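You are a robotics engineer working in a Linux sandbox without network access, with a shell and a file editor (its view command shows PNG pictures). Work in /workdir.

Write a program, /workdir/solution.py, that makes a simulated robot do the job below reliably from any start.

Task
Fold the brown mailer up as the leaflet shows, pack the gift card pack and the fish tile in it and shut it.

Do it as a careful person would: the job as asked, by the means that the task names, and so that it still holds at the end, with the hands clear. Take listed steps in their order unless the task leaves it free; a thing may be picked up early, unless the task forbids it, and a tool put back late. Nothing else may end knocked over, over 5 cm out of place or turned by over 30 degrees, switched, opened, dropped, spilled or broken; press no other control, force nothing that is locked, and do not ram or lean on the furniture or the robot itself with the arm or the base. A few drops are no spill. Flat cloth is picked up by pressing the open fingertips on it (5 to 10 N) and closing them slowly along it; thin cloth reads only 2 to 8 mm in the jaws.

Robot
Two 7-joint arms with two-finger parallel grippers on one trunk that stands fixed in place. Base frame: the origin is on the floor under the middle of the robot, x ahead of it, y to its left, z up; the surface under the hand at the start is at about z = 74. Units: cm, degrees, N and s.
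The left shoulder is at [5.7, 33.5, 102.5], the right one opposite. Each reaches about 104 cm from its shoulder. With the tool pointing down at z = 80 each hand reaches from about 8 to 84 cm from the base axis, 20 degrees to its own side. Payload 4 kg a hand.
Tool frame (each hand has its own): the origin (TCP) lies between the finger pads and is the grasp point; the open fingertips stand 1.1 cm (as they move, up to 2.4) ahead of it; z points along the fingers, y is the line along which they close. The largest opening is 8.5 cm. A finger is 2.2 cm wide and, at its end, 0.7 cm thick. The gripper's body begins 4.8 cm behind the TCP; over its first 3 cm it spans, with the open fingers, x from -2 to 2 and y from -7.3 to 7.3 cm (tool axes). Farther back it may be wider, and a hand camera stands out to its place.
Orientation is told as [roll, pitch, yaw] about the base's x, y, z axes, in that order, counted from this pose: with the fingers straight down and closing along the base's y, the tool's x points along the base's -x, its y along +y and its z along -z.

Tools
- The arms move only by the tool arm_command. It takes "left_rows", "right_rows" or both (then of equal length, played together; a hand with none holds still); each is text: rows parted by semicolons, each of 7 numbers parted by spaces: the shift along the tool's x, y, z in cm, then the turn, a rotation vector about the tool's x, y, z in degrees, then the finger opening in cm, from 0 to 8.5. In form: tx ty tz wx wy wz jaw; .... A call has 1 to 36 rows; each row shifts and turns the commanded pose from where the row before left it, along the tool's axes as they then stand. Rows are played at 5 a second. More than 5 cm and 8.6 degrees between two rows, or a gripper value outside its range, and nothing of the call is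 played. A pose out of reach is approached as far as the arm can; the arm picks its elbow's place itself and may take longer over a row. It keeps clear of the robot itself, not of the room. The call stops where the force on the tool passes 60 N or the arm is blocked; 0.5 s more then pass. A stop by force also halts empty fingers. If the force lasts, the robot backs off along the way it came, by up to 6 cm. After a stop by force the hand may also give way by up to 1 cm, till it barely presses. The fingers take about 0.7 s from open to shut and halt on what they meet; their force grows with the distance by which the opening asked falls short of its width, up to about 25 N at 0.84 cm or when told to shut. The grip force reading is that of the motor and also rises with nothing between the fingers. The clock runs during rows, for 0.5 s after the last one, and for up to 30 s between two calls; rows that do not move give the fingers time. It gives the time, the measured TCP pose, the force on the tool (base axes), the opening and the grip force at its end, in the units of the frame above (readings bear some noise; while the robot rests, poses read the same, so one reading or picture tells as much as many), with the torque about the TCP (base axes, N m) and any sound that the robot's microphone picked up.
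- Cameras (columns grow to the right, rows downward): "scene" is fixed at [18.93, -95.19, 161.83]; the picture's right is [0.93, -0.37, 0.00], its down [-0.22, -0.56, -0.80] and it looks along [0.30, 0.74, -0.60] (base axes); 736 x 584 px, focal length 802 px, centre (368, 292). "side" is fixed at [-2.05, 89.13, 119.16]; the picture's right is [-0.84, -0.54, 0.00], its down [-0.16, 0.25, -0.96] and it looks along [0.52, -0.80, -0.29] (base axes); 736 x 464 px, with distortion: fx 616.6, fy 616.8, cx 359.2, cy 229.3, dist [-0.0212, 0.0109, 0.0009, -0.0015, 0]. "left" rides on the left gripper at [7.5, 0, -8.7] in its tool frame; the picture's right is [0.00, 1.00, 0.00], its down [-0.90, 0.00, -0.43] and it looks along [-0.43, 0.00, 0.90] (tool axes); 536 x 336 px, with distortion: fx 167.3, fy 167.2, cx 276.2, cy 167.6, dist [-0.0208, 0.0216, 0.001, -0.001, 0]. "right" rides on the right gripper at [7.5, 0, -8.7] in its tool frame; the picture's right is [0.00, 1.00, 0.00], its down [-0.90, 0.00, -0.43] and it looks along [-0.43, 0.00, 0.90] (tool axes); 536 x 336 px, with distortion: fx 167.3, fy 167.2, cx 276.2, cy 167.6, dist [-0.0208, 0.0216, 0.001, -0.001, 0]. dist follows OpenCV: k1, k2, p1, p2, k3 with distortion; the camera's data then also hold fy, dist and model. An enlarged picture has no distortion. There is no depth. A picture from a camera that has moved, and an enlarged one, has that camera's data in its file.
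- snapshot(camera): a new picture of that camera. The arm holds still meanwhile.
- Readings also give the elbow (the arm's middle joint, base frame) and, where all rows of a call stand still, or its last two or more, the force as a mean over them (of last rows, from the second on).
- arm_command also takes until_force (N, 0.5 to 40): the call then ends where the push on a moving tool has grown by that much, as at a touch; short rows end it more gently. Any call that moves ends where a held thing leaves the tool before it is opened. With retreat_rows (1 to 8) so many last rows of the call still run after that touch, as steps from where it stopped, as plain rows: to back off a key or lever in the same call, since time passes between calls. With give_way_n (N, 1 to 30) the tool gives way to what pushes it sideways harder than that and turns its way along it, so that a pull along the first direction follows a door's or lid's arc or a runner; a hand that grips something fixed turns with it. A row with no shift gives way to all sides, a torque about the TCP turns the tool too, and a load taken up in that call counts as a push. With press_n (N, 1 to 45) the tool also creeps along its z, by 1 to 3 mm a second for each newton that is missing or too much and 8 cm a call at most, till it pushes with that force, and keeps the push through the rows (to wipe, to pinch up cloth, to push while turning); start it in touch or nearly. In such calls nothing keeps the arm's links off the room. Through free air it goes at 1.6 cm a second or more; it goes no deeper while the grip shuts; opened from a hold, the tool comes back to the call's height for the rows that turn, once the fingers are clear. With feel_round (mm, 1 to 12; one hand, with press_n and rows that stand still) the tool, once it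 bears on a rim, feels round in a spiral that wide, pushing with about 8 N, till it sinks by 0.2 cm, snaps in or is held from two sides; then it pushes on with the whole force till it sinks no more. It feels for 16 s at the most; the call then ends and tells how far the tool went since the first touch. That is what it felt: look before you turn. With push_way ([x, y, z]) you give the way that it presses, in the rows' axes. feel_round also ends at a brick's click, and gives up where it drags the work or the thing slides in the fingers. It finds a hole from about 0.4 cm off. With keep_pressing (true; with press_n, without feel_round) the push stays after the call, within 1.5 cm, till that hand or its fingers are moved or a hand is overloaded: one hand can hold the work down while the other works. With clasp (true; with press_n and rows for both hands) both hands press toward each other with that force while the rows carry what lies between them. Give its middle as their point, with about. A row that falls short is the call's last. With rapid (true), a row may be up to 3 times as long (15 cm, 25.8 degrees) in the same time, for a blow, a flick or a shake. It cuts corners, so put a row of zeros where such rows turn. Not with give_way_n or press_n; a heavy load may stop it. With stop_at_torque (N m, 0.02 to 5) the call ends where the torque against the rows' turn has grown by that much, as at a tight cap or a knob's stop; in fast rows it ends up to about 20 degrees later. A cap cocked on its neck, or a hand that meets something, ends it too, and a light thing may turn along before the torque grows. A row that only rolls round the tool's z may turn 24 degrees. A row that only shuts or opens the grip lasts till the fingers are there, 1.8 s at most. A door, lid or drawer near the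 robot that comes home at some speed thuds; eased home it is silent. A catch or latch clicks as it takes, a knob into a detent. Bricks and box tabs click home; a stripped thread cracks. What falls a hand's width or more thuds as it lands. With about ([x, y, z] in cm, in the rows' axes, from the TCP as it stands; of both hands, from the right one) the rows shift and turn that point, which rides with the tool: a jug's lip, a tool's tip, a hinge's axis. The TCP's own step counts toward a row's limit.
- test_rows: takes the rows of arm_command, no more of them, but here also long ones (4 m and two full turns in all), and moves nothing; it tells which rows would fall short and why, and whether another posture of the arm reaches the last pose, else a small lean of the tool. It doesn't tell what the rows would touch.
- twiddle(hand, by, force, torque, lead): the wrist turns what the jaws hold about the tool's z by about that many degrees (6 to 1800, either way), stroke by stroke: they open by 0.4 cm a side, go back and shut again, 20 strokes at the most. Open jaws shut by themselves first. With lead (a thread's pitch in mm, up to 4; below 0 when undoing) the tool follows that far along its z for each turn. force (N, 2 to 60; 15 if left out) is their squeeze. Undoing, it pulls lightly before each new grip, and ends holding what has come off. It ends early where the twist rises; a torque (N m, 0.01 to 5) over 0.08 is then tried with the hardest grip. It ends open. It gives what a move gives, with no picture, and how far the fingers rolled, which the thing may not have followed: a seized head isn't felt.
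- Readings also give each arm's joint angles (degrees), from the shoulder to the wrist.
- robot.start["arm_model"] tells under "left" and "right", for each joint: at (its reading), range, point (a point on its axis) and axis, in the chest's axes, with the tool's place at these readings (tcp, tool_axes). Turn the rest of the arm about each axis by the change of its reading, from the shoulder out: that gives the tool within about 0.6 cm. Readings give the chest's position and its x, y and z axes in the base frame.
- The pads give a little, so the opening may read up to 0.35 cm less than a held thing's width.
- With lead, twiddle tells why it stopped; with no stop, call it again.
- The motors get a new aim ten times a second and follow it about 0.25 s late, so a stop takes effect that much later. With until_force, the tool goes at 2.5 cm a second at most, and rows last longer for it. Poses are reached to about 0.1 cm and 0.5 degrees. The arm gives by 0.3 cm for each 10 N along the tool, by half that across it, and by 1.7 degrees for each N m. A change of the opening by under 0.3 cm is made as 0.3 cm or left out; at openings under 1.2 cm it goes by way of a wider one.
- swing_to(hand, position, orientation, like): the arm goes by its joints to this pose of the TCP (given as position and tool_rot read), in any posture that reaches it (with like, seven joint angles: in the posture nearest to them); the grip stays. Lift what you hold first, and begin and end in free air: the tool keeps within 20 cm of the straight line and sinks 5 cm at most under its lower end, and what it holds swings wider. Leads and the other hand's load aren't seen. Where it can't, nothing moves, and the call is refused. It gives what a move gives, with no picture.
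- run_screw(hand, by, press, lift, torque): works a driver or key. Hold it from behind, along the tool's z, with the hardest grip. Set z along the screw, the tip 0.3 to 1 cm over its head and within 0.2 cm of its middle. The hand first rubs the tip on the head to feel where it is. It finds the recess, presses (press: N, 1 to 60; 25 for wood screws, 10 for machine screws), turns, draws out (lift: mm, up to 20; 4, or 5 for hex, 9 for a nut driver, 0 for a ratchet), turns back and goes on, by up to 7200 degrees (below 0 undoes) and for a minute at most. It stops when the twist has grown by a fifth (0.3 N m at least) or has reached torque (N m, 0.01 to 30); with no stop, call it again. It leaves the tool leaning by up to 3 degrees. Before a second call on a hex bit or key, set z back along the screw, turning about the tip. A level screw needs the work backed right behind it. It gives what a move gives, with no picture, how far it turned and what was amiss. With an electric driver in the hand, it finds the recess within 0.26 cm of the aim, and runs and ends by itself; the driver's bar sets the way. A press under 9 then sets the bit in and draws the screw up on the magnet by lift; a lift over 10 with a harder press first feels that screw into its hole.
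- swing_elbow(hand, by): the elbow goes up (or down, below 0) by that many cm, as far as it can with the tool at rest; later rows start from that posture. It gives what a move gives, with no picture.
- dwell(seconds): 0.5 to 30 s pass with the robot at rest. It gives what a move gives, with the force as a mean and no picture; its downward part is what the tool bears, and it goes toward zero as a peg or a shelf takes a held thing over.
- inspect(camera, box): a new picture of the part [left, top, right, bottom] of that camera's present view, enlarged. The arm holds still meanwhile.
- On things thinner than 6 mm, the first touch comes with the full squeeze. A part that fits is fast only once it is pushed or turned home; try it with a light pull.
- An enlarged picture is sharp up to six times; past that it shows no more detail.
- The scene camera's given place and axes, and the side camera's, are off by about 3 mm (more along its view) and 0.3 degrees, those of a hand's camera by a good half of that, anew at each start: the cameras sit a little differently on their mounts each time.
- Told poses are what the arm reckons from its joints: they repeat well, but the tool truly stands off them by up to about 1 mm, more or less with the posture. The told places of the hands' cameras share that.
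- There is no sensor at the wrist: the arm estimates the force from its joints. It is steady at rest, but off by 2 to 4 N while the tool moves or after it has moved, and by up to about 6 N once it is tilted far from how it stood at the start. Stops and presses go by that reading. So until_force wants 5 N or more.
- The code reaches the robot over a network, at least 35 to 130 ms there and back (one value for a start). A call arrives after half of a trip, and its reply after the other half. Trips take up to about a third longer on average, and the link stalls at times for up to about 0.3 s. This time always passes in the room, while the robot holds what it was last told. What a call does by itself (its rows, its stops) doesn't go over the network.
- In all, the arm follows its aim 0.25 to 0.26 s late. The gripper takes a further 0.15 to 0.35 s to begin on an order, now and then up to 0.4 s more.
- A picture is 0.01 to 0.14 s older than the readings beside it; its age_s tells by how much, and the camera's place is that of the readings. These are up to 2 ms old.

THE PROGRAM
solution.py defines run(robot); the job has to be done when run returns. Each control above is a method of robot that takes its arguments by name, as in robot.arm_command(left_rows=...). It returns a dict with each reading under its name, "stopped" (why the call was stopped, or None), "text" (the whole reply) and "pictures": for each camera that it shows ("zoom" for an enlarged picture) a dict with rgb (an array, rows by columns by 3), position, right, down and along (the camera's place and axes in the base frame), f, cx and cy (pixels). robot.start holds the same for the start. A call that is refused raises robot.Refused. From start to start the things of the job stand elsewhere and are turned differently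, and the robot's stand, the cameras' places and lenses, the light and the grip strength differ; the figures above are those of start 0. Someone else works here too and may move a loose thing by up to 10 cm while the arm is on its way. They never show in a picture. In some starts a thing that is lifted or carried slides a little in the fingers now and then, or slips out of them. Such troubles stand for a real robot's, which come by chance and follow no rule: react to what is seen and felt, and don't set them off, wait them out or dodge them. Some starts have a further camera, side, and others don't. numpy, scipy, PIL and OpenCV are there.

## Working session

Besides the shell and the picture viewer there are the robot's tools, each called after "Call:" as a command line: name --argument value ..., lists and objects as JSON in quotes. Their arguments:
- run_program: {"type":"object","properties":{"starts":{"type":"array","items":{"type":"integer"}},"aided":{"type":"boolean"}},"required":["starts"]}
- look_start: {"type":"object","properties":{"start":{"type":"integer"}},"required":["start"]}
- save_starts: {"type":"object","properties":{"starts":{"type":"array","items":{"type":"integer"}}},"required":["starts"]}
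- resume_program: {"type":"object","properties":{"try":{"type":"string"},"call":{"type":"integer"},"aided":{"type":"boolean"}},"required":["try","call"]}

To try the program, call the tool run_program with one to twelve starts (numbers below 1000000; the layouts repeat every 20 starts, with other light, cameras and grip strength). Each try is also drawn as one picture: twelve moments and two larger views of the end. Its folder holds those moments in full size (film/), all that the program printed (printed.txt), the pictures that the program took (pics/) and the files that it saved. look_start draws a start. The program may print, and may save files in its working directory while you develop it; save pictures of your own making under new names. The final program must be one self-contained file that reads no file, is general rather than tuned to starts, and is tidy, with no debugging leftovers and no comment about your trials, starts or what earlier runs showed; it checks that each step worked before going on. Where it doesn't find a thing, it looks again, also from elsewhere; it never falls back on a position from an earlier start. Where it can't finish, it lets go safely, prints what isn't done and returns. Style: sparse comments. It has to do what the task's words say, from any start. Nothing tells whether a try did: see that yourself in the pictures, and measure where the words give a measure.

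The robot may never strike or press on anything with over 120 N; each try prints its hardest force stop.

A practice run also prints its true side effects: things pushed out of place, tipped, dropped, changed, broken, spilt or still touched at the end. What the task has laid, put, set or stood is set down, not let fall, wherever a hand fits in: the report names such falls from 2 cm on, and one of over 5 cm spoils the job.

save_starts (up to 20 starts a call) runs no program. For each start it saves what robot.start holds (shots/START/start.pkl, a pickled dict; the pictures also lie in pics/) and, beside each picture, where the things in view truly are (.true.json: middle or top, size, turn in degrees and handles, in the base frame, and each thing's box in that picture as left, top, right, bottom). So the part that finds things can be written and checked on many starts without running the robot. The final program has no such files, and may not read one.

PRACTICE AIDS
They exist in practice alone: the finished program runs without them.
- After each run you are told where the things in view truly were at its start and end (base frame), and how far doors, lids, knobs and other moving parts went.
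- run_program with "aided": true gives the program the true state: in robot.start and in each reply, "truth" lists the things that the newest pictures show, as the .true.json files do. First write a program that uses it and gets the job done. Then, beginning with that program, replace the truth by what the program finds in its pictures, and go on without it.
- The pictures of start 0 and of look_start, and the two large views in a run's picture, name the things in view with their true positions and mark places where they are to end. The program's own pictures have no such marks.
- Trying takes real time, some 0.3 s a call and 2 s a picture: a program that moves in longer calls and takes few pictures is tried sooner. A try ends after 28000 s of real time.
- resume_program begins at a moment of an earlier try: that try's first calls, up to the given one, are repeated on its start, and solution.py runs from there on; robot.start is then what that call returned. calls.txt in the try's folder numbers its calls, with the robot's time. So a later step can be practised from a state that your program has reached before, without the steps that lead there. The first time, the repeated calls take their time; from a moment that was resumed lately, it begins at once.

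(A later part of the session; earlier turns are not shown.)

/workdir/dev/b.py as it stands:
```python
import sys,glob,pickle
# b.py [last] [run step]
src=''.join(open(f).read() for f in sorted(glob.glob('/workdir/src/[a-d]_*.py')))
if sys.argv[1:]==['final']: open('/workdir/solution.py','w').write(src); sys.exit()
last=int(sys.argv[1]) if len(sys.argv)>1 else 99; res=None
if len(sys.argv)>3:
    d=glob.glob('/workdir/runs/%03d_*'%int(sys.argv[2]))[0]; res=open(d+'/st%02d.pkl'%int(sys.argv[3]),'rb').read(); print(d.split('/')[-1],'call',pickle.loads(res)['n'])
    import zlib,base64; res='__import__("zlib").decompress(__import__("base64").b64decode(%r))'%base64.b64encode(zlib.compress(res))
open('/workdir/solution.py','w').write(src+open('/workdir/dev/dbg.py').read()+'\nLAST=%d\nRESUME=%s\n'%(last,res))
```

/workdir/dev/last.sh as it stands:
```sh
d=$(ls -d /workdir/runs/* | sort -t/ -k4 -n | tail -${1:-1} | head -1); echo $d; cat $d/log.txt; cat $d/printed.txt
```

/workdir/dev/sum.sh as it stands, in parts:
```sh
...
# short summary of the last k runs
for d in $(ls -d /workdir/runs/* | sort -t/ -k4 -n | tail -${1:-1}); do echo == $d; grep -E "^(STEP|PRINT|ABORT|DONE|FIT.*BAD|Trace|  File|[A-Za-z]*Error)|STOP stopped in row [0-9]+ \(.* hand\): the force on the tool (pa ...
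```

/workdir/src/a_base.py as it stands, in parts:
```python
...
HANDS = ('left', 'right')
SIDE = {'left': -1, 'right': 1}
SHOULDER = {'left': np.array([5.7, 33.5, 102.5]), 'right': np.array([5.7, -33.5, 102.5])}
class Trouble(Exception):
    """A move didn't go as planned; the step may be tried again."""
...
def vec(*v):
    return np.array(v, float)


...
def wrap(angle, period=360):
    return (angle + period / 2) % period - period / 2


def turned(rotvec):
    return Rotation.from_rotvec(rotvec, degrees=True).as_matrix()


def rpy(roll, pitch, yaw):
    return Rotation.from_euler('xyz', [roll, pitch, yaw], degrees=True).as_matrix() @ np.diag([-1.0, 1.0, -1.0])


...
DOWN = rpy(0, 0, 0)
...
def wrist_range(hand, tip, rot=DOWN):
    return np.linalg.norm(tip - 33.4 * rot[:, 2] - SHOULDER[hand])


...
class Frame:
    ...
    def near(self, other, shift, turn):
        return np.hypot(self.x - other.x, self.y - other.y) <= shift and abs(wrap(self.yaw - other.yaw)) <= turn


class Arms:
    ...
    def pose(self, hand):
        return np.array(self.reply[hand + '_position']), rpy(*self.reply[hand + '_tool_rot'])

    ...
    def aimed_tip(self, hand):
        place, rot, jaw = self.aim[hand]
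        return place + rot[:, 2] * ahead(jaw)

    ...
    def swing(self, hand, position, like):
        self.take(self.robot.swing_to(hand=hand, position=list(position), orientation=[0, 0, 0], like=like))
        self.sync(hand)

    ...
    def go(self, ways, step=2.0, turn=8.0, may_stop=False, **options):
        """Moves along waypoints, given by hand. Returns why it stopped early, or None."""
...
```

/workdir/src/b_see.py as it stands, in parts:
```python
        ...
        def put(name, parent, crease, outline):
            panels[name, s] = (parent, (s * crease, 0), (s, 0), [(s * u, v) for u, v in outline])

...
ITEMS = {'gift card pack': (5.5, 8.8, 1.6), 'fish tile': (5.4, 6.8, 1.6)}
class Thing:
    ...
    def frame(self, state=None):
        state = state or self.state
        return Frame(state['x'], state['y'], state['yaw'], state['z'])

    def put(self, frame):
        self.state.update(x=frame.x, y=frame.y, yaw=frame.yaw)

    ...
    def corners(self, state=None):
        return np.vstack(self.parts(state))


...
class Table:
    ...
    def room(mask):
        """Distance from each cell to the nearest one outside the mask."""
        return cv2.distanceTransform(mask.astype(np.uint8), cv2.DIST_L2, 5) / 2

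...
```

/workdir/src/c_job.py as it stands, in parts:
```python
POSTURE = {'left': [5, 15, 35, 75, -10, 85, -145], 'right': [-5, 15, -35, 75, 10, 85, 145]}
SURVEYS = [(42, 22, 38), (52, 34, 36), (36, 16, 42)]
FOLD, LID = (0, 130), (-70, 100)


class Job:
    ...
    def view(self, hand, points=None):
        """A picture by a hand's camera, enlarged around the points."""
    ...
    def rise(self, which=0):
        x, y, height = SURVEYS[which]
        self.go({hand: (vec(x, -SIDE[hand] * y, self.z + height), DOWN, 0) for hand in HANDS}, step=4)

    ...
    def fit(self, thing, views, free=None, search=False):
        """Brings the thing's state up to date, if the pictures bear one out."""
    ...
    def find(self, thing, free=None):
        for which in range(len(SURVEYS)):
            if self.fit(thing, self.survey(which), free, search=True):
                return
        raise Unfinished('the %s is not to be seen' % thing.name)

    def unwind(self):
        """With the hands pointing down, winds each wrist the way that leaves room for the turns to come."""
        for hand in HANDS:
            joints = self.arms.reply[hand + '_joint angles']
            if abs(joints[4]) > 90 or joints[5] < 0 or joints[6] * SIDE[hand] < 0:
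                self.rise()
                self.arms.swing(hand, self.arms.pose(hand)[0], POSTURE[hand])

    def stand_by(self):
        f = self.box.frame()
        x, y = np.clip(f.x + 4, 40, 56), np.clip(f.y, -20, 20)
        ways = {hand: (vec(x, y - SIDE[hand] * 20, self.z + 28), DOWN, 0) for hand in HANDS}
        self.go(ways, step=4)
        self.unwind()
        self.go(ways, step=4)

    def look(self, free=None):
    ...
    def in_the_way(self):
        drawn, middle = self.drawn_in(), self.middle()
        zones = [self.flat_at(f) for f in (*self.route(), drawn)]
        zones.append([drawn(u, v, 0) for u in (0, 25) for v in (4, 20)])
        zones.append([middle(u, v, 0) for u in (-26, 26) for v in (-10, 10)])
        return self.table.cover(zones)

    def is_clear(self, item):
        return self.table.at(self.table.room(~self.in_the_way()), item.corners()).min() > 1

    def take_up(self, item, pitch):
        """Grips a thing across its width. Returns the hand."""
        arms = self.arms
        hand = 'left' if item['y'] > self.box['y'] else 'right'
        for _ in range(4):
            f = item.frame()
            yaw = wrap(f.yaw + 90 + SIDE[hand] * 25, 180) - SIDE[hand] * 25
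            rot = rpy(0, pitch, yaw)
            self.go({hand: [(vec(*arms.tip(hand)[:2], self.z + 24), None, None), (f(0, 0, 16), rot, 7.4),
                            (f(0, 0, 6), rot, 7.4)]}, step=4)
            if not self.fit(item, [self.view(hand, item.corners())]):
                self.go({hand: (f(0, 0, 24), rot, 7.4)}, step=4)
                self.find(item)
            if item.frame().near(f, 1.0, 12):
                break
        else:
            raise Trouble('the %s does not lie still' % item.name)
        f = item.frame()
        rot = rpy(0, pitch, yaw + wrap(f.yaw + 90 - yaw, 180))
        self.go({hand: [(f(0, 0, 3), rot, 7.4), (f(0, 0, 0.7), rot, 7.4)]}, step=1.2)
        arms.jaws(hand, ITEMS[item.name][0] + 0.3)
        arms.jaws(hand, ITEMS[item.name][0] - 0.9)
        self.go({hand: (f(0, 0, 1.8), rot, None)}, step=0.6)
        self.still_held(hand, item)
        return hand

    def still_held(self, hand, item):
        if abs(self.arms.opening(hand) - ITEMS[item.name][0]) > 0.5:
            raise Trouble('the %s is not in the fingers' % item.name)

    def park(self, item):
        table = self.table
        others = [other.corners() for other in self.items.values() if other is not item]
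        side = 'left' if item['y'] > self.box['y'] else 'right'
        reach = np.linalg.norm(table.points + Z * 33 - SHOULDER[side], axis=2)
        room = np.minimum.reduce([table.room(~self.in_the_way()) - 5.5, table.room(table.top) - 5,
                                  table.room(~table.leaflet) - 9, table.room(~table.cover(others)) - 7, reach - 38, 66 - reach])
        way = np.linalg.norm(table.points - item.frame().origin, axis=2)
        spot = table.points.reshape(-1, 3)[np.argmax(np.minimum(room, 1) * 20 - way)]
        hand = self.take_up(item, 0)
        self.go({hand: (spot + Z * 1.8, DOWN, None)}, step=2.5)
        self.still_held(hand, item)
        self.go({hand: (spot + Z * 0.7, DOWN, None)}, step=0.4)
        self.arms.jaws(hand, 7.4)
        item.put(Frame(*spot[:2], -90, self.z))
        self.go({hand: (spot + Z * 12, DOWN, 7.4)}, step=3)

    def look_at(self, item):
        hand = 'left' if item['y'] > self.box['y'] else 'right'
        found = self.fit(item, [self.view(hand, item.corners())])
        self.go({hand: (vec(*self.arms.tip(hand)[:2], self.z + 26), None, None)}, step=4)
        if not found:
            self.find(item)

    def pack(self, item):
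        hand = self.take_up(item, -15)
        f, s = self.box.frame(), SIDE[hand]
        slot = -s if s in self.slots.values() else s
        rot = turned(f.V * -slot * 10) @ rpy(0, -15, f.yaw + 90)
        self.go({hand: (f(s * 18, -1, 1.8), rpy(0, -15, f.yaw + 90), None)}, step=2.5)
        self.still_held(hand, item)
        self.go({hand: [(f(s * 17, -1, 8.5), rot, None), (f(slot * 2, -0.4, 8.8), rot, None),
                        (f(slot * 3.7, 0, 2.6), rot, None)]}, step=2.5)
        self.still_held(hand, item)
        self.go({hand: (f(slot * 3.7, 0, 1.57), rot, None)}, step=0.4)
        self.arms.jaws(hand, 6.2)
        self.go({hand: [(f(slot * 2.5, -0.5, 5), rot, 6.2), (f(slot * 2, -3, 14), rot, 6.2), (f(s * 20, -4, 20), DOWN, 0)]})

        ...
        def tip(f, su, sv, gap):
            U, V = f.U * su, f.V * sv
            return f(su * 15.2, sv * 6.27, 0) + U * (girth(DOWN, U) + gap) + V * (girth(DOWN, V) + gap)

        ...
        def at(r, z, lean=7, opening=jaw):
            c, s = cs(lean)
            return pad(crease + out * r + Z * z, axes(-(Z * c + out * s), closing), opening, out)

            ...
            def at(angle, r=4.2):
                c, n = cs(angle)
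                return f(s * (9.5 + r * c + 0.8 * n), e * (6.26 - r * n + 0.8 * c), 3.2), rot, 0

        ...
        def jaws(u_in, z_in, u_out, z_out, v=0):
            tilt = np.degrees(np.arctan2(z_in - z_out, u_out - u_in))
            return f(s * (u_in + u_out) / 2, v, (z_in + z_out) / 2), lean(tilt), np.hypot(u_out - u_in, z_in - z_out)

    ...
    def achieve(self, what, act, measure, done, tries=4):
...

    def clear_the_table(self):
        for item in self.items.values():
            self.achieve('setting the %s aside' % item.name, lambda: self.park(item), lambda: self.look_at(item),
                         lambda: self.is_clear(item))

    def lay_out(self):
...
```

```bash
cd /workdir; python3 - <<'E'
p='src/c_job.py'; s=open(p).read()
s=s.replace("POSTURE = {'left': [5, 15, 35, 75, -10, 85, -145], 'right': [-5, 15, -35, 75, 10, 85, 145]}","POSTURE = [-15, 20, -50, 80, 17, 85, 143]")
s=s.replace("if abs(joints[4]) > 90 or joints[5] < 0 or joints[6] * SIDE[hand] < 0:","if joints[2] > 20 or abs(joints[4]) > 90 or min(joints[5:]) < 0:")
s=s.replace("POSTURE[hand]","POSTURE")
old=s[s.index("    def is_clear(self, item):"):s.index("    def still_held")]
new='''    def hand_for(self, item):
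        return 'left' if item['y'] > self.box['y'] else 'right'

    def grip_yaw(self, item):
        """Of the two ways to grip a thing across its width, the one within the wrist's range."""
        hand = self.hand_for(item)
        x, y, _ = item.frame().origin - SHOULDER[hand]
        middle = np.degrees(np.arctan2(y, x)) - SIDE[hand] * 68
        return middle + wrap(item['yaw'] + 90 - middle, 180)

    def is_clear(self, item):
        return self.table.at(self.table.room(~self.in_the_way()), item.corners()).min() > 1

    def is_handy(self, item):
        return wrist_range(self.hand_for(item), item.frame().origin, rpy(0, PITCH, self.grip_yaw(item))) < 70

    def take_up(self, item, pitch):
        """Grips a thing across its width and lifts it just off the table. Returns the hand and its yaw."""
        arms = self.arms
        for _ in range(4):
            f, hand, yaw = item.frame(), self.hand_for(item), self.grip_yaw(item)
            rot, halfway = rpy(0, pitch, yaw), (arms.tip(hand) + f.origin)[:2] / 2
            self.go({hand: [(vec(*halfway, self.z + 26), rpy(0, 0, yaw / 2), None), (f(0, 0, 16), rot, 7.4),
                            (f(0, 0, 6), rot, 7.4)]}, step=4)
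            if not self.fit(item, [self.view(hand, item.corners())]):
                self.go({hand: (f(0, 0, 26), rpy(0, 0, yaw / 2), 7.4)}, step=4)
                self.find(item)
            if item.frame().near(f, 1.0, 12):
                break
            self.go({hand: (vec(*arms.tip(hand)[:2], self.z + 26), None, None)}, step=4)
        else:
            raise Trouble('the %s does not lie still' % item.name)
        f = item.frame()
        yaw += wrap(f.yaw + 90 - yaw, 180)
        rot = rpy(0, pitch, yaw)
        self.go({hand: [(f(0, 0, 3), rot, 7.4), (f(0, 0, 0.7), rot, 7.4)]}, step=1.2)
        arms.jaws(hand, ITEMS[item.name][0] + 0.3)
        arms.jaws(hand, ITEMS[item.name][0] - 0.9)
        self.go({hand: (f(0, 0, 1.8), rot, None)}, step=0.6)
        self.still_held(hand, item)
        return hand, yaw

'''
s=s.replace(old,new)
s=s.replace("FOLD, LID = (0, 130), (-70, 100)","FOLD, LID = (0, 130), (-70, 100)\nPITCH = -15")
s=s.replace("""        side = 'left' if item['y'] > self.box['y'] else 'right'
        reach = np.linalg.norm(table.points + Z * 33 - SHOULDER[side], axis=2)
""","""        reach = np.linalg.norm(table.points + Z * 33 - SHOULDER[self.hand_for(item)], axis=2)
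""")
s=s.replace("""        hand = self.take_up(item, 0)
        self.go({hand: (spot + Z * 1.8, DOWN, None)}, step=2.5)
        self.still_held(hand, item)
        self.go({hand: (spot + Z * 0.7, DOWN, None)}, step=0.4)
        self.arms.jaws(hand, 7.4)
        item.put(Frame(*spot[:2], -90, self.z))
        self.go({hand: (spot + Z * 12, DOWN, 7.4)}, step=3)
""","""        hand, _ = self.take_up(item, 0)
        yaw = -SIDE[hand] * 30
        self.go({hand: (spot + Z * 1.8, rpy(0, 0, yaw), None)}, step=2.5)
        self.still_held(hand, item)
        self.go({hand: (spot + Z * 0.7, None, None)}, step=0.4)
        self.arms.jaws(hand, 7.4)
        item.put(Frame(*spot[:2], yaw - 90, self.z))
        self.go({hand: (spot + Z * 12, None, 7.4)}, step=3)
""")
s=s.replace("""        hand = 'left' if item['y'] > self.box['y'] else 'right'
        found =""","""        hand = self.hand_for(item)
        found =""")
s=s.replace("""        hand = self.take_up(item, -15)
        f, s = self.box.frame(), SIDE[hand]
        slot = -s if s in self.slots.values() else s
        rot = turned(f.V * -slot * 10) @ rpy(0, -15, f.yaw + 90)
        self.go({hand: (f(s * 18, -1, 1.8), rpy(0, -15, f.yaw + 90), None)}, step=2.5)
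""","""        self.set_aside(item, lambda: self.is_handy(item))
        hand, yaw = self.take_up(item, PITCH)
        f, s = self.box.frame(), SIDE[hand]
        slot = -s if s in self.slots.values() else s
        level = rpy(0, PITCH, f.yaw + 90)
        rot = turned(f.V * -slot * 10) @ level
        beside = f(s * 18, -1, 1.8)
        self.go({hand: [((self.arms.aimed_tip(hand) + beside) / 2, rpy(0, PITCH, yaw / 2), None), (beside, level, None)]}, step=2.5)
""")
s=s.replace("""    def clear_the_table(self):
        for item in self.items.values():
            self.achieve('setting the %s aside' % item.name, lambda: self.park(item), lambda: self.look_at(item),
                         lambda: self.is_clear(item))
""","""    def set_aside(self, item, done):
        self.achieve('setting the %s aside' % item.name, lambda: self.park(item), lambda: self.look_at(item), done)

    def clear_the_table(self):
        for item in self.items.values():
            self.set_aside(item, lambda: self.is_clear(item))
""")
s=s.replace("""        self.go(ways, step=4)
        self.unwind()
        self.go(ways, step=4)
""","""        self.go(ways, step=4)
        if self.unwind():
            self.go(ways, step=4)
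""")
old=s[s.index("    def unwind(self):"):s.index("    def stand_by")]
s=s.replace(old,'''    def unwind(self):
        """With the hands pointing down, swings back any arm whose posture leaves no room for the turns to come."""
        joints = {hand: self.arms.reply[hand + '_joint angles'] for hand in HANDS}
        twisted = [hand for hand, j in joints.items() if j[2] > 20 or abs(j[4]) > 90 or min(j[5:]) < 0]
        if twisted:
            self.rise()
        for hand in twisted:
            self.arms.swing(hand, self.arms.pose(hand)[0], POSTURE)
        return twisted

''')
open(p,'w').write(s)
E
python3 dev/b.py
```

```text
(no output)
```

Call:
run_program --starts '[101]' --aided true

```text
start 101: the program ran to its end; ended at 658 s after 336 calls; force stops 5, the hardest at 68 N; side effects: none; picture: runs/063_start101/film.png
truly, at the start (base frame, cm): brown mailer middle [53.7, 7.3, 74.1], turned 152.0 degrees; gift card pack middle [38.4, -29.2, 74.8], turned 17.0 degrees; brown mailer inside top [53.5, 7.0, 74.3], turned 152.0 degrees; fish tile middle [49.3, 32.7, 74.8], turned -170.0 degrees; brown mailer right front ear middle [47.1, 21.0, 74.1], turned to -0.0 degrees (shut 90.0, open 0.0); brown mailer left lid wing middle [55.0, -14.0, 74.1], turned to 0.0 degrees (shut 90.0, open 0.0); brown mailer front wall middle [58.0, 15.5, 74.1], turned to 0.0 degrees (shut 90.0, open 0.0); brown mailer tuck flap middle [41.3, -16.5, 74.1], turned to -0.0 degrees (shut 90.0, open 0.0); brown mailer lid middle [45.3, -8.9, 74.1], turned to -0.0 degrees (shut 90.0, open 0.0); brown mailer left back ear middle [60.4, -6.4, 74.1], turned to 0.0 degrees (shut 90.0, open 0.0); brown mailer right outer wall middle [42.3, 13.3, 74.1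], turned to 0.0 degrees (shut 90.0, open 0.0); brown mailer right wall top middle [39.3, 14.9, 74.1], turned to 0.0 degrees (shut 90.0, open 0.0); brown mailer back wall middle [49.5, -0.8, 74.1], turned to -0.0 degrees (shut 90.0, open 0.0); brown mailer right inner wall middle [36.3, 16.4, 74.1], turned to 0.0 degrees (shut 90.0, open 0.0); brown mailer left front ear middle [68.8, 9.7, 74.1], turned to -0.0 degrees (shut 90.0, open 0.0); brown mailer right lid wing middle [35.5, -3.9, 74.1], turned to 0.0 degrees (shut 90.0, open 0.0)
truly, at the end (base frame, cm): brown mailer middle [46.9, -3.4, 74.1], turned -94.0 degrees; gift card pack middle [43.8, -39.4, 74.8], turned 60.0 degrees; brown mailer inside top [47.3, -3.4, 74.3], turned -94.0 degrees; fish tile middle [49.3, 32.7, 74.8], turned -170.0 degrees; brown mailer right lid wing middle [54.7, -15.0, 85.9], turned to 0.9 degrees (shut 90.0, open 0.0); brown mailer tuck flap middle [57.9, -4.2, 93.9], turned to 22.4 degrees (shut 90.0, open 0.0); brown mailer left lid wing middle [56.3, 6.9, 85.9], turned to 0.2 degrees (shut 90.0, open 0.0); brown mailer right wall top middle [46.2, -12.9, 80.2], turned to 94.4 degrees (shut 90.0, open 0.0); brown mailer lid middle [55.5, -4.1, 85.8], turned to -22.8 degrees (shut 90.0, open 0.0); brown mailer right back ear middle [49.7, -13.2, 77.1], turned to 89.5 degrees (shut 90.0, open 0.0); brown mailer left wall top middle [47.6, 6.1, 80.3], turned to 86.6 degrees (shut 90.0, open 0.0); brown mailer right outer wall middle [46.2, -13.2, 77.2], turned to 89.6 degrees (shut 90.0, open 0.0); brown mailer right inner wall middle [46.3, -12.5, 77.2], turned to 84.9 degrees (shut 90.0, open 0.0); brown mailer right front ear middle [42.8, -12.7, 77.1], turned to 89.5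 degrees (shut 90.0, open 0.0); brown mailer left outer wall middle [47.7, 6.4, 77.2], turned to 89.6 degrees (shut 90.0, open 0.0); brown mailer left back ear middle [51.1, 5.8, 77.1], turned to 89.5 degrees (shut 90.0, open 0.0)
truly, parts that move: brown mailer right front ear turns from 90 (shut) to 0 (open) degrees: -0 at the start, -19.7 to 143.5 on the way, 89.5 at the end; brown mailer left lid wing turns from 90 (shut) to 0 (open) degrees: 0 at the start, 0 to 0.4 on the way, 0.2 at the end; brown mailer front wall turns from 90 (shut) to 0 (open) degrees: 0 at the start, 0 to 145 on the way, 89.9 at the end; brown mailer tuck flap turns from 90 (shut) to 0 (open) degrees: -0 at the start, -0 to 89.8 on the way, 22.4 at the end; brown mailer lid turns from 90 (shut) to 0 (open) degrees: -0 at the start, -47.9 to 7.5 on the way, -22.8 at the end; brown mailer left back ear turns from 90 (shut) to 0 (open) degrees: 0 at the start, -28.8 to 136.5 on the way, 89.5 at the end; brown mailer right outer wall turns from 90 (shut) to 0 (open) degrees: 0 at the start, -0.1 to 90.9 on the way, 89.6 at the end; brown mailer right wall top turns from 90 (shut) to 0 (open) degrees: 0 at the start, -3.1 to 94.9 on the way, 94.4 at the end
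the left side: the fingers missed the card
the left side: the fingers missed the card
the left side: the fingers missed the card
```

```bash
cd /workdir; sh dev/last.sh | cut -c1-190 | sed -n '/^STEP 3/,$p' | sed 's/STOP stopped in row/STOP/' | grep -v "stand_by" | head -135
```

```text
STEP 3 the left ears call 105 t=208
#106 bring_to:948 l(46.0 30.1 101.90)F(2 2 1)   | 38.1 -6.3 -100.0
#107 by_front_wall:939 r(30.5 -12.6 83.11)F(1 0 2)o3.08   | 38.1 -6.3 -100.0
CONF@109 m 0.05 plan err 0.15 -0.11 0.2 seen err 0.45 -0.91 1.4
#110 by_front_wall:941 r(31.4 -10.4 76.46)F(0 1 2)o0.81   | 38.5 -6.4 -99.1
   J right [4, 34, -29, 140, -6, -3, 59]
#111 by_front_wall:942 r(31.4 -10.4 76.48)F(1 1 2)o0.28   | 38.3 -6.5 -100.0 front=90 back=79
   J right [4, 34, -29, 140, -6, -3, 59]
#112 by_front_wall:943 r(40.0 -5.2 76.44)F(2 2 1)o0.28   | 46.1 -0.1 -90.0 back=77
#113 bring_to:949 r(40.0 -22.0 93.98)F(-0 0 2)   | 46.1 -0.1 -90.0 front=84
FIT@116 mailer ok m 0.05 (46.3 -0.2 -90.0) err 0.18 -0.05 0.0 feL=0/-7 beL=0/-13 lid=-21/-23 tuck=25/22
#117 fold_ears:955 l(42.2 22.1 89.82)F(2 1 -0)   | 46.1 -0.1 -90.0
#118 by_front_wall:939 r(39.7 -7.6 83.00)F(2 1 1)o3.05   | 46.1 -0.1 -90.0
CONF@120 m 0.06 plan err 0.18 -0.05 0.0 seen err 0.18 -0.05 0.0
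#121 by_front_wall:941 r(40.2 -5.3 76.41)F(-1 2 1)o0.67   | 46.6 -0.1 -89.0
#122 by_front_wall:942 r(40.2 -5.3 76.43)F(-0 2 2)o0.28   | 46.4 -0.2 -90.0 front=90
#123 by_front_wall:943 r(40.2 -5.3 76.43)F(-1 1 2)o0.28   | 46.4 -0.2 -90.0 back=75
#124 fold_ears:962 l(43.1 6.7 77.12)F(3 2 -0)   | 46.3 -0.2 -90.0 feL=149
#125 fold_ears:963    | 46.3 -0.2 -89.7
#126 fold_ears:964 l(44.3 20.1 78.12)F(3 -0 -3)   | 46.4 -0.2 -90.0 feL=87
#127 fold_ears:962 l(49.3 6.6 77.16)F(-0 2 -0)   | 46.4 -0.2 -90.3 back=80 beL=136
#128 fold_ears:963    | 46.4 -0.2 -90.0 back=74 beL=134
#129 fold_ears:964 l(48.2 20.0 78.14)F(2 0 -1)   | 46.4 -0.2 -90.0 beL=78
#130 fold_ears:966 l(42.2 22.1 91.88)F(2 0 -1) r(40.4 -22.2 93.92)F(0 2 3)   | 46.4 -0.2 -89.7
FIT@133 mailer ok m 0.03 (46.7 -0.3 -89.6) err 0.30 -0.12 0.4 feL=86/87 beL=86/78 lid=-23/-23 tuck=19/22
STEP 4 the right ears call 133 t=278
#134 fold_ears:955 r(42.9 -22.3 89.95)F(0 4 0)   | 46.4 -0.2 -90.0 front=84
#135 by_front_wall:939 l(39.9 7.3 83.02)F(0 1 -3)o3.08   | 46.4 -0.2 -90.0
CONF@137 m 0.08 plan err 0.30 -0.12 0.4 seen err 0.30 0.48 -0.6
#138 by_front_wall:941 l(40.5 4.9 76.47)F(0 2 -1)o0.81   | 46.8 -0.2 -91.0
#139 by_front_wall:942 l(40.5 4.9 76.49)F(0 2 -1)o0.28   | 46.6 -0.1 -90.0 front=90
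#140 by_front_wall:943 l(40.5 4.9 76.49)F(0 2 -1)o0.28   | 46.6 -0.1 -90.0
#141 fold_ears:962 r(43.7 -7.0 77.11)F(-2 3 1)   | 46.5 -0.1 -89.7 feR=144
#142 fold_ears:963    | 46.5 -0.1 -90.3
#143 fold_ears:964 r(44.9 -20.4 78.11)F(1 2 2)   | 46.6 -0.1 -90.0 feR=84
#144 fold_ears:962 r(50.1 -7.5 77.00)F(-0 -6 2)   | 47.2 1.0 -83.3 tilt1 front=92 back=92 beR=115 wR=7
#145 fold_ears:963    | 47.2 1.0 -83.3 tilt1
#146 fold_ears:964 r(48.9 -20.3 78.14)F(0 1 1)   | 46.6 -0.1 -90.0 front=90 back=82 beR=67 wR=1
#147 fold_ears:966 l(40.6 21.9 93.92)F(2 0 -2) r(42.9 -22.4 91.89)F(1 2 2)   | 46.7 -0.1 -90.0
FIT@150 mailer ok m 0.01 (46.9 -0.2 -90.2) err 0.18 -0.10 -0.2 feR=85/84 beR=68/67 lid=-11/-22 tuck=19/22
STEP 5 the right side call 150 t=329
#151 fold_side:980 l(46.8 4.0 83.91)F(0 2 0) r(46.8 -21.8 81.91)F(2 4 2)o4.09   | 46.7 -0.1 -90.0 front=85
CONF@153 m 0.04 plan err 0.18 -0.10 -0.2 seen err 0.18 0.20 -0.2
#154 hold_down:235 l(46.8 3.9 75.72)F(-0 0 0)   | 46.7 -0.1 -90.0
#155 hold_down:237 l(46.9 4.0 74.43)F(-1 6 19)   | 46.7 -0.1 -90.0
#156 bear:231 l(46.9 4.0 74.42)F(-2 10 33)   | 46.7 -0.1 -90.0
#157 turn_up:851 r(46.8 -21.6 75.69)F(1 1 1)o4.09   | 46.7 -0.2 -90.0
#158 turn_up:852 r(46.8 -21.7 74.28)F(2 3 6)o4.09   | 46.7 -0.2 -90.0
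#159 turn_up:853 r(46.8 -20.5 74.24)F(0 -11 7)o4.23   | 46.7 -0.2 -90.0
#160 turn_up:855 r(46.9 -18.6 78.51)F(-1 -15 14)o4.28   | 46.7 -0.2 -90.0 rR=5 iR=42
#161 turn_up:856    | 46.7 -0.2 -90.0 iR=44
#162 turn_up:857 r(46.8 -21.4 75.13)F(-0 2 1)o4.09   | 46.7 -0.2 -90.0 rR=1 iR=20
#163 turn_up:858 r(46.8 -16.8 76.49)F(-0 -1 2)o0.73   | 46.7 -0.2 -90.0 oR=8 rR=11 iR=66
#164 turn_up:859 r(46.8 -17.0 76.51)F(-1 -0 1)o0.73   | 46.7 -0.2 -90.3 iR=64
#165 turn_up:860 r(46.8 -16.7 76.54)F(-2 3 1)o0.28   | 46.7 -0.2 -90.3 oR=10 iR=69
#166 bear:231 l(46.9 3.9 74.43)F(-1 7 27)   | 46.7 -0.2 -90.3
#167 fold_side:988 r(46.9 -10.1 82.31)F(1 -2 -5)o0.28   | 46.7 -0.2 -90.3 tilt1 back=70 feR=90 beR=90 oR=90 rR=-3 iR=3
#168 fold_side:989    | 46.7 -0.2 -90.3 tilt1
#169 fold_side:990 r(46.8 -25.2 91.04)F(1 1 1)o3.00   | 46.7 -0.3 -90.0 front=83 feR=84 beR=70 iR=24
#170 fold_side:993 r(49.3 -20.8 80.26)F(-1 3 2)o6.05   | 46.7 -0.3 -90.3 oR=47 rR=1
#171 fold_side:994 r(49.3 -11.8 80.97)F(-0 1 2)o6.05   | 46.7 -0.3 -90.3 feR=89 beR=87 oR=85 rR=3 iR=29
#172 fold_side:995 r(49.3 -8.7 79.93)F(-0 1 5)o6.05   | 46.7 -0.3 -90.3 feR=94 beR=92 oR=91 rR=11 iR=53
#173 fold_side:996 r(49.3 -8.2 78.40)F(-6 12 31)o4.20   | 46.7 -0.3 -90.3 feR=90 beR=90 iR=108
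#174 fold_side:998 r(49.4 -8.2 78.41)F(-5 12 27)o4.12   | 46.7 -0.3 -90.3 rR=13
#175 fold_side:1001 r(49.3 -8.3 78.89)F(-10 10 36)o4.00   | 46.8 -0.3 -90.0 back=72 rR=15 iR=110
#176 fold_side:1002 r(49.3 -8.3 78.88)F(-10 11 35)o4.00   | 46.8 -0.3 -90.0
#177 fold_side:1005 r(49.5 -8.3 78.86)F(-1 1 6)o3.89 STOP 6 (right hand): the force on the tool passed its limit at 62 N (the readings are from after the stop); th ['stops so 
#178 bear:231 l(47.1 3.8 74.41)F(-2 5 18)  ['stops so far: 1, the hardest at 62 N'] | 46.9 -0.3 -89.7
#179 bear:231 l(47.1 3.8 74.40)F(-4 7 25)  ['stops so far: 1, the hardest at 62 N'] | 46.9 -0.3 -89.7 iR=112
#180 fold_side:1005 r(49.7 -8.6 78.41)F(-0 1 3)o3.44 STOP 14 (right hand): the force on the tool passed its limit at 62 N (the readings are from after the stop); t ['stops so 
#181 bear:231 l(47.2 3.8 74.43)F(-3 5 18)  ['stops so far: 2, the hardest at 62 N'] | 47.0 -0.3 -89.4
#182 bear:231 l(47.2 3.8 74.43)F(-4 7 24)  ['stops so far: 2, the hardest at 62 N'] | 47.0 -0.3 -89.4 iR=114
#183 fold_side:1005 r(49.8 -9.0 77.78)F(1 2 3)o2.55 STOP 13 (right hand): the force on the tool passed its limit at 60 N (the readings are from after the stop); t ['stops so f
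#184 bear:231 l(47.3 3.8 74.44)F(-1 6 18)  ['stops so far: 3, the hardest at 62 N'] | 47.0 -0.3 -89.1 rR=38
#185 bear:231 l(47.3 3.8 74.41)F(-2 8 25)  ['stops so far: 3, the hardest at 62 N'] | 47.0 -0.3 -89.1 rR=42
#186 fold_side:1005 r(50.0 -9.7 75.95)F(-4 -5 46)o1.23  ['stops so far: 3, the hardest at 62 N'] | 47.1 -0.3 -89.1 back=82 rR=56 iR=121
#187 fold_side:1005 r(50.0 -9.7 75.82)F(-4 -7 50)o1.20  ['stops so far: 3, the hardest at 62 N'] | 47.1 -0.3 -89.1 rR=63 iR=115
#188 fold_side:1005 r(50.0 -9.7 75.75)F(-4 -8 54)o1.20  ['stops so far: 3, the hardest at 62 N'] | 47.1 -0.3 -89.1 rR=67 iR=112
#189 fold_side:1005 r(49.9 -9.7 75.70)F(2 -2 4)o1.15 STOP 2 (right hand): the force on the tool passed its limit at 61 N (the readings are from after the stop); th ['stops so 
#190 bear:231 l(47.4 3.9 74.42)F(-3 7 19)  ['stops so far: 4, the hardest at 62 N'] | 47.1 -0.3 -89.1
#191 bear:231 l(47.4 3.9 74.44)F(-4 8 25)  ['stops so far: 4, the hardest at 62 N'] | 47.1 -0.3 -89.1
#192 bear:231 r(50.0 -9.7 75.73)F(-2 -2 20)o1.15  ['stops so far: 4, the hardest at 62 N'] | 47.1 -0.3 -89.1 iR=110
#193 bear:231 r(50.0 -9.7 75.65)F(-4 -5 34)o1.20  ['stops so far: 4, the hardest at 62 N'] | 47.1 -0.3 -89.1 rR=75 iR=105
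#194 bear:231 r(50.0 -9.7 75.56)F(-6 -6 51)o1.20  ['heard: click, click', 'stops so far: 4, the hardest at 62 N'] | 47.1 -0.3 -89.1 back=84 rR=82 iR=99
#195 bear:231 r(50.0 -9.6 75.49)F(0 1 6)o1.15 STOP 2 (right hand): the force on the tool passed its limit at 68 N (the readings are from after the stop); th ['stops so far: 5,
#196 bear:231 r(50.1 -9.6 75.49)F(-4 -2 24)o1.15  ['stops so far: 5, the hardest at 68 N'] | 47.2 -0.2 -89.1
#197 fold_side:1009   ['stops so far: 5, the hardest at 68 N'] | 47.2 -0.2 -88.8
#198 fold_side:1010 r(50.2 -9.7 76.11)F(2 4 -4)o1.23  ['stops so far: 5, the hardest at 68 N'] | 47.3 -0.4 -88.5 tilt2 oL=2
#199 fold_side:1011 r(50.2 -9.6 76.38)F(0 1 0)o2.52  ['stops so far: 5, the hardest at 68 N'] | 47.3 -0.4 -88.8
#200 fold_side:1013 r(44.8 -18.3 91.81)F(0 0 0)  ['stops so far: 5, the hardest at 68 N'] | 47.3 -0.4 -88.8
#201 fold_side:1014 l(44.9 19.8 91.87)F(2 -0 -1)  ['stops so far: 5, the hardest at 68 N'] | 47.3 -0.4 -88.8
FIT@204 mailer ok m 0.08 (47.6 -0.3 -88.1) err 0.35 0.08 0.9 oR=86/90 rR=81/90 iR=98/89 lid=-5/-22 tuck=27/22
STEP 6 the left side call 204 t=430
#205 fold_side:980 l(46.9 21.1 81.82)F(1 2 -0)o4.03 r(47.8 -4.4 83.87)F(-1 2 1)  ['stops so far: 5, the hardest at 68 N'] | 47.3 -0.4 -88.8
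CONF@207 m 0.07 plan err 0.35 0.08 0.8 seen err 0.65 -0.52 0.9
#208 hold_down:235 r(47.9 -4.3 75.67)F(1 2 1)  ['stops so far: 5, the hardest at 68 N'] | 47.3 -0.4 -88.8
#209 hold_down:237 r(48.1 -4.0 74.59)F(-3 5 19)  ['stops so far: 5, the hardest at 68 N'] | 47.3 -0.4 -88.8 tilt1 oL=0
#210 bear:231 r(48.2 -3.8 74.46)F(-4 4 30)  ['stops so far: 5, the hardest at 68 N'] | 47.3 -0.4 -88.8
#211 bear:231 r(48.2 -3.8 74.44)F(-5 4 35)  ['stops so far: 5, the hardest at 68 N'] | 47.3 -0.4 -89.1
#212 turn_up:851 l(47.0 21.0 75.58)F(0 0 0)o4.03  ['stops so far: 5, the hardest at 68 N'] | 47.4 -0.4 -89.1
#213 turn_up:852 l(47.1 21.0 74.29)F(2 2 8)o4.03  ['stops so far: 5, the hardest at 68 N'] | 47.4 -0.4 -89.1
#214 turn_up:853 l(47.2 20.0 74.22)F(1 17 7)o4.20  ['stops so far: 5, the hardest at 68 N'] | 47.4 -0.4 -88.8 oR=89
#215 turn_up:855 l(47.2 17.9 78.39)F(-2 17 14)o4.23  ['stops so far: 5, the hardest at 68 N'] | 47.4 -0.5 -88.8 rL=5 iL=42
#216 turn_up:856   ['stops so far: 5, the hardest at 68 N'] | 47.4 -0.5 -88.8 iL=44
#217 turn_up:857 l(47.1 20.7 75.00)F(0 -0 -1)o4.03  ['stops so far: 5, the hardest at 68 N'] | 47.4 -0.5 -88.8 rL=1 iL=20
#218 turn_up:858 l(47.2 16.2 76.34)F(1 3 -0)o0.73  ['stops so far: 5, the hardest at 68 N'] | 47.4 -0.5 -88.8 oL=7 rL=12 iL=65
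#219 turn_up:859 l(47.2 16.3 76.37)F(1 3 -1)o0.73  ['stops so far: 5, the hardest at 68 N'] | 47.4 -0.5 -88.8
#220 turn_up:860 l(47.2 16.0 76.48)F(0 0 -1)o0.28  ['stops so far: 5, the hardest at 68 N'] | 47.4 -0.5 -88.8 oL=9 iL=70
#221 bear:231 r(48.3 -4.0 74.42)F(-2 3 27)  ['stops so far: 5, the hardest at 68 N'] | 47.4 -0.5 -89.1
#222 fold_side:988 l(47.4 9.4 82.19)F(-1 4 -3)o0.31  ['stops so far: 5, the hardest at 68 N'] | 47.5 -0.5 -89.1 feL=90 beL=90 oL=89 rL=-3 iL=4
#223 fold_side:989   ['stops so far: 5, the hardest at 68 N'] | 47.5 -0.6 -89.4
#224 fold_side:990 l(46.8 24.6 90.93)F(3 1 1)o3.00  ['stops so far: 5, the hardest at 68 N'] | 47.5 -0.6 -89.0 feL=87 beL=84 iL=25
#225 fold_side:993 l(49.5 20.2 80.14)F(4 0 -1)o5.99  ['stops so far: 5, the hardest at 68 N'] | 47.5 -0.6 -89.4 oL=46 rL=1
#226 fold_side:994 l(49.8 11.2 80.93)F(3 1 0)o5.99  ['stops so far: 5, the hardest at 68 N'] | 47.5 -0.6 -89.4 beL=89 oL=84 iL=28
#227 fold_side:995 l(49.9 8.2 79.90)F(0 3 1)o6.05  ['stops so far: 5, the hardest at 68 N'] | 47.5 -0.6 -89.4 feL=90 oL=90 rL=11 iL=54
#228 fold_side:996 l(49.9 8.7 76.51)F(2 -5 2)o1.37  ['stops so far: 5, the hardest at 68 N'] | 47.5 -0.6 -89.4 rL=43 iL=129
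#229 fold_side:998 l(49.9 8.7 76.44)F(4 -6 0)o1.57  ['stops so far: 5, the hardest at 68 N'] | 47.5 -0.6 -89.4
#230 fold_side:1001 l(50.3 8.9 76.89)F(2 -2 1)o1.57  ['stops so far: 5, the hardest at 68 N'] | 47.5 -0.6 -89.4 rL=45 iL=126
#231 fold_side:1002 l(50.3 8.9 76.83)F(2 -2 -1)o1.15  ['stops so far: 5, the hardest at 68 N'] | 47.5 -0.6 -89.4 rL=50
#232 fold_side:1005 l(50.5 9.0 75.45)F(1 2 0)o1.01 STOP 7 (left hand): the held thing left the tool; the commanded pose is now the measured one ['stops so far: 5, the hardest 
#233 bear:231 r(48.4 -3.9 74.43)F(-4 -1 18)  ['stops so far: 5, the hardest at 68 N'] | 47.6 -0.5 -89.4
#234 bear:231 r(48.4 -3.9 74.42)F(-5 -3 26)  ['stops so far: 5, the hardest at 68 N'] | 47.6 -0.5 -89.4
#235 fold_side:1005 l(50.5 9.1 75.25)F(5 3 18)o1.01  ['stops so far: 5, the hardest at 68 N'] | 47.6 -0.5 -89.4 rL=73 iL=106
#236 fold_side:1005 l(50.5 9.0 75.16)F(5 4 22)o1.01  ['heard: click, click', 'stops so far: 5, the hardest at 68 N'] | 47.6 -0.5 -89.4 rL=81 iL=99
#237 bear:231 l(50.4 9.1 75.11)F(-1 4 2)o0.95 STOP 2 (left hand): the held thing left the tool; the commanded pose is now the measured one ['stops so far: 5, the hardest at 68
#238 bear:231 l(50.4 9.0 75.11)F(-4 6 19)o0.95  ['stops so far: 5, the hardest at 68 N'] | 47.6 -0.5 -89.1
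#239 bear:231 l(50.5 9.0 75.07)F(-7 8 31)o1.01  ['stops so far: 5, the hardest at 68 N'] | 47.6 -0.5 -89.1 rL=88
#240 fold_side:1009   ['stops so far: 5, the hardest at 68 N'] | 47.6 -0.6 -89.1 iL=92
#241 fold_side:1010 l(50.5 9.0 75.79)F(0 2 -4)o1.04  ['stops so far: 5, the hardest at 68 N'] | 47.6 -0.6 -89.1 tilt2
#242 fold_side:1011 l(50.5 9.0 75.95)F(1 3 -2)o2.49  ['stops so far: 5, the hardest at 68 N'] | 47.7 -0.6 -89.7
#243 fold_side:1013 l(44.9 17.6 91.88)F(2 -0 -1)  ['stops so far: 5, the hardest at 68 N'] | 47.7 -0.6 -89.7
#244 fold_side:1014 r(46.3 -20.4 91.85)F(0 2 1)  ['stops so far: 5, the hardest at 68 N'] | 47.7 -0.6 -89.7
FIT@247 mailer ok m 0.11 (48.3 -0.5 -89.9) err 0.63 0.09 -0.2 oL=95/90 rL=14/87 iL=98/92 lid=-0/-22 tuck=25/22
#248 fold_side:980 l(48.2 21.0 81.87)F(-0 3 0)o4.03 r(48.4 -4.5 83.77)F(-2 1 1)  ['stops so far: 5, the hardest at 68 N'] | 47.7 -0.6 -89.7
CONF@250 m 0.07 plan err 0.63 0.09 0.1 seen err 0.93 -0.51 0.3
```

```bash
cd /workdir; grep -l "click" runs/0[2-5]*/log.txt runs/0[2-5]*/printed.txt 2>/dev/null | head -20; sed -n 1,80p dev/s4.py | cut -c1-220
```

```text
runs/045_start19/log.txt
runs/048_start19/log.txt
runs/049_start19/log.txt
def roll(b,s,f,pics=False):
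    U,V,Z=f.R.T; w,h=hands(s); O=s*U
    def D(a,t=0): return lean(f,s*a,-t,-U)
    def P(u,z,v=0): return f(s*u,v,z)
    def tips(ui,zi,uo,zo):
        J=np.hypot(uo-ui,zi-zo); return (P((ui+uo)/2,(zi+zo)/2),D(np.degrees(np.arctan2(zi-zo,uo-ui))),J)
    b.go(**{w:[tips(24,12,28,7.5),tips(18.5,8.5,22.5,4)]}); b.angles()
    b.go(**{w:[tips(15.5,8.5,19.5,4),tips(12.5,9,16.5,4.5),tips(9.5,9.3,13.5,4.8)]},step=1,tag='a'); b.angles()
    b.go(**{w:[tips(7.8,9,11.5,4.3),tips(6.6,8.4,10.2,3.6)]},step=.7,tag='b'); b.angles()
    def fin(be,d=3.9,uo=10.0):
        c,n=cs(be); u=9.2-d*c; z=6.3-d*n
        return tips(u,z,uo,np.interp(be,[-30,0,45,90],[3.6,3.3,2.5,2.4]))
    for a0,a1 in ((-25,0),(0,25),(25,50),(50,78)):
        b.go(**{w:[fin(a) for a in np.linspace(a0,a1,6)]},tag='b%d'%a1); b.angles()
    b.go(**{w:[(P(9.3,2.6),D(0),1.5)]*3},tag='n'); b.angles()
    b.go(**{w:[(P(9.4,2.8,3),D(0,35),1.5)]},step=1,turn=5); b.angles()
    b.go(**{w:[(None,None,.9)]}); b.angles()
    b.heard=[]; F0=b.F(w)[2]
    for z in (1.0,.3,0,-.3,-.6,-.9,-1.2):
        b.go(**{w:[(P(9.4,z,3),None,None)]*2},step=.3,soft=True); b.angles()
        if b.heard or b.F(w)[2]-F0>48: break
    H=b.holder; b.bear(w,36,F0); b.holder=H; b.angles(); wait(b,4); b.angles()
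    b.go(**{w:[(b.tip(w)+Z*1,None,None)]},soft=True); b.go(**{w:[(None,None,2.5)]}); b.go(**{w:[(P(9.4,10,-2),None,None),(P(16,14,-2),D(0),None)]}); b.angles()
    b.go(**{h:[(f(-s*4,0,2),None,0),(f(-s*5,0,10),None,0),(f(-s*20,-2,16),None,0)]},step=2); b.angles()
    b.shot('op',c=P(0,4),rad=16)
```

View /workdir/runs/063_start101/film.png

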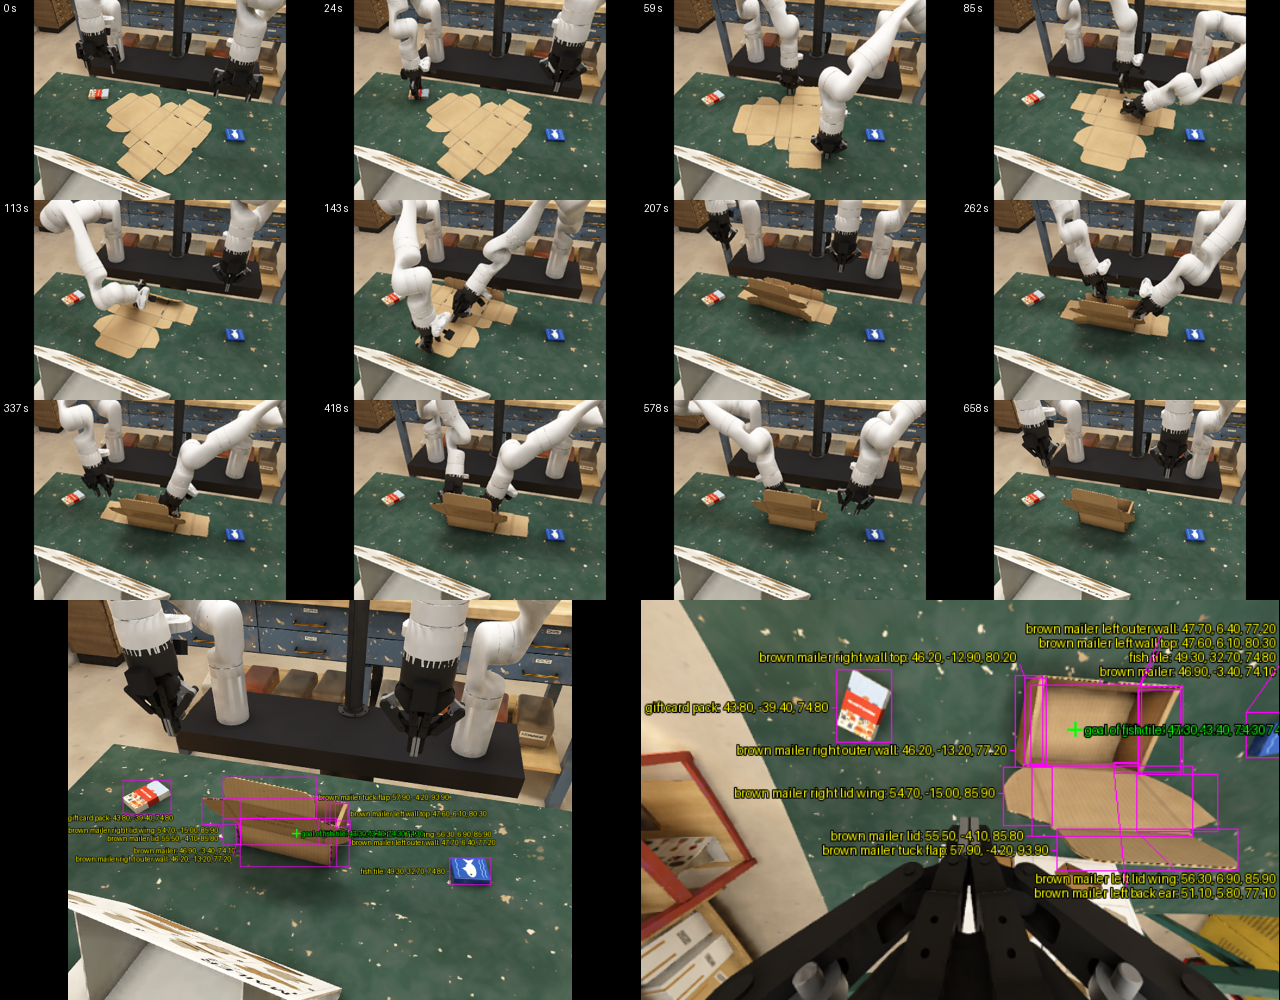

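View /workdir/runs/063_start101/f247.jpg

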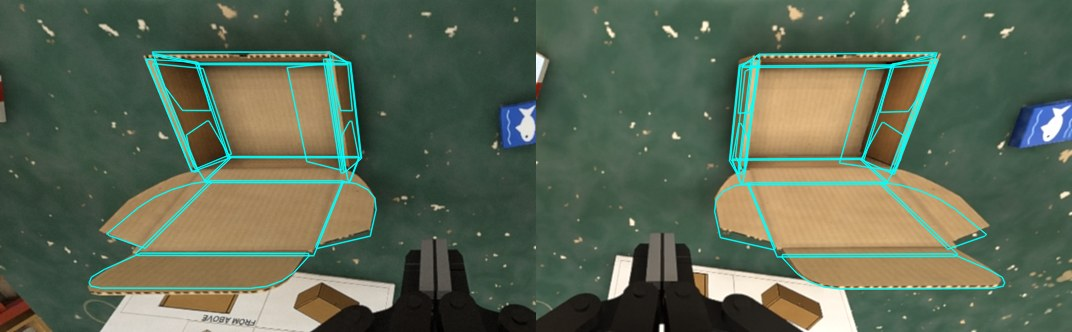

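```bash
cd /workdir; for r in 045 048 049; do echo == $r; grep -n -B14 "click" runs/${r}_start19/log.txt | grep -v "^--" | cut -c1-200 | grep -i -E "back|click" | head -6; done
```

```text
== 045
2:#2  l(48.72 9.82 75.02) F(-1 2 5) o0.94 STOP stopped in row 4 (left hand): the held thing left the tool; the comman ['heard: click, click']
== 048
44:#48  r(35.29 -12.61 75.81) F(-1 1 2) o4.13  ['heard: click, click'] ERRl 2.23
== 049
34:#36  l(49.22 9.45 75.06) F(-1 2 2) o1.01 STOP stopped in row 2 (left hand): the held thing left the tool; the commanded pose is now the measured one ['heard: click, click'] ERRr 1.30 | 48.5 0.0 -92
```

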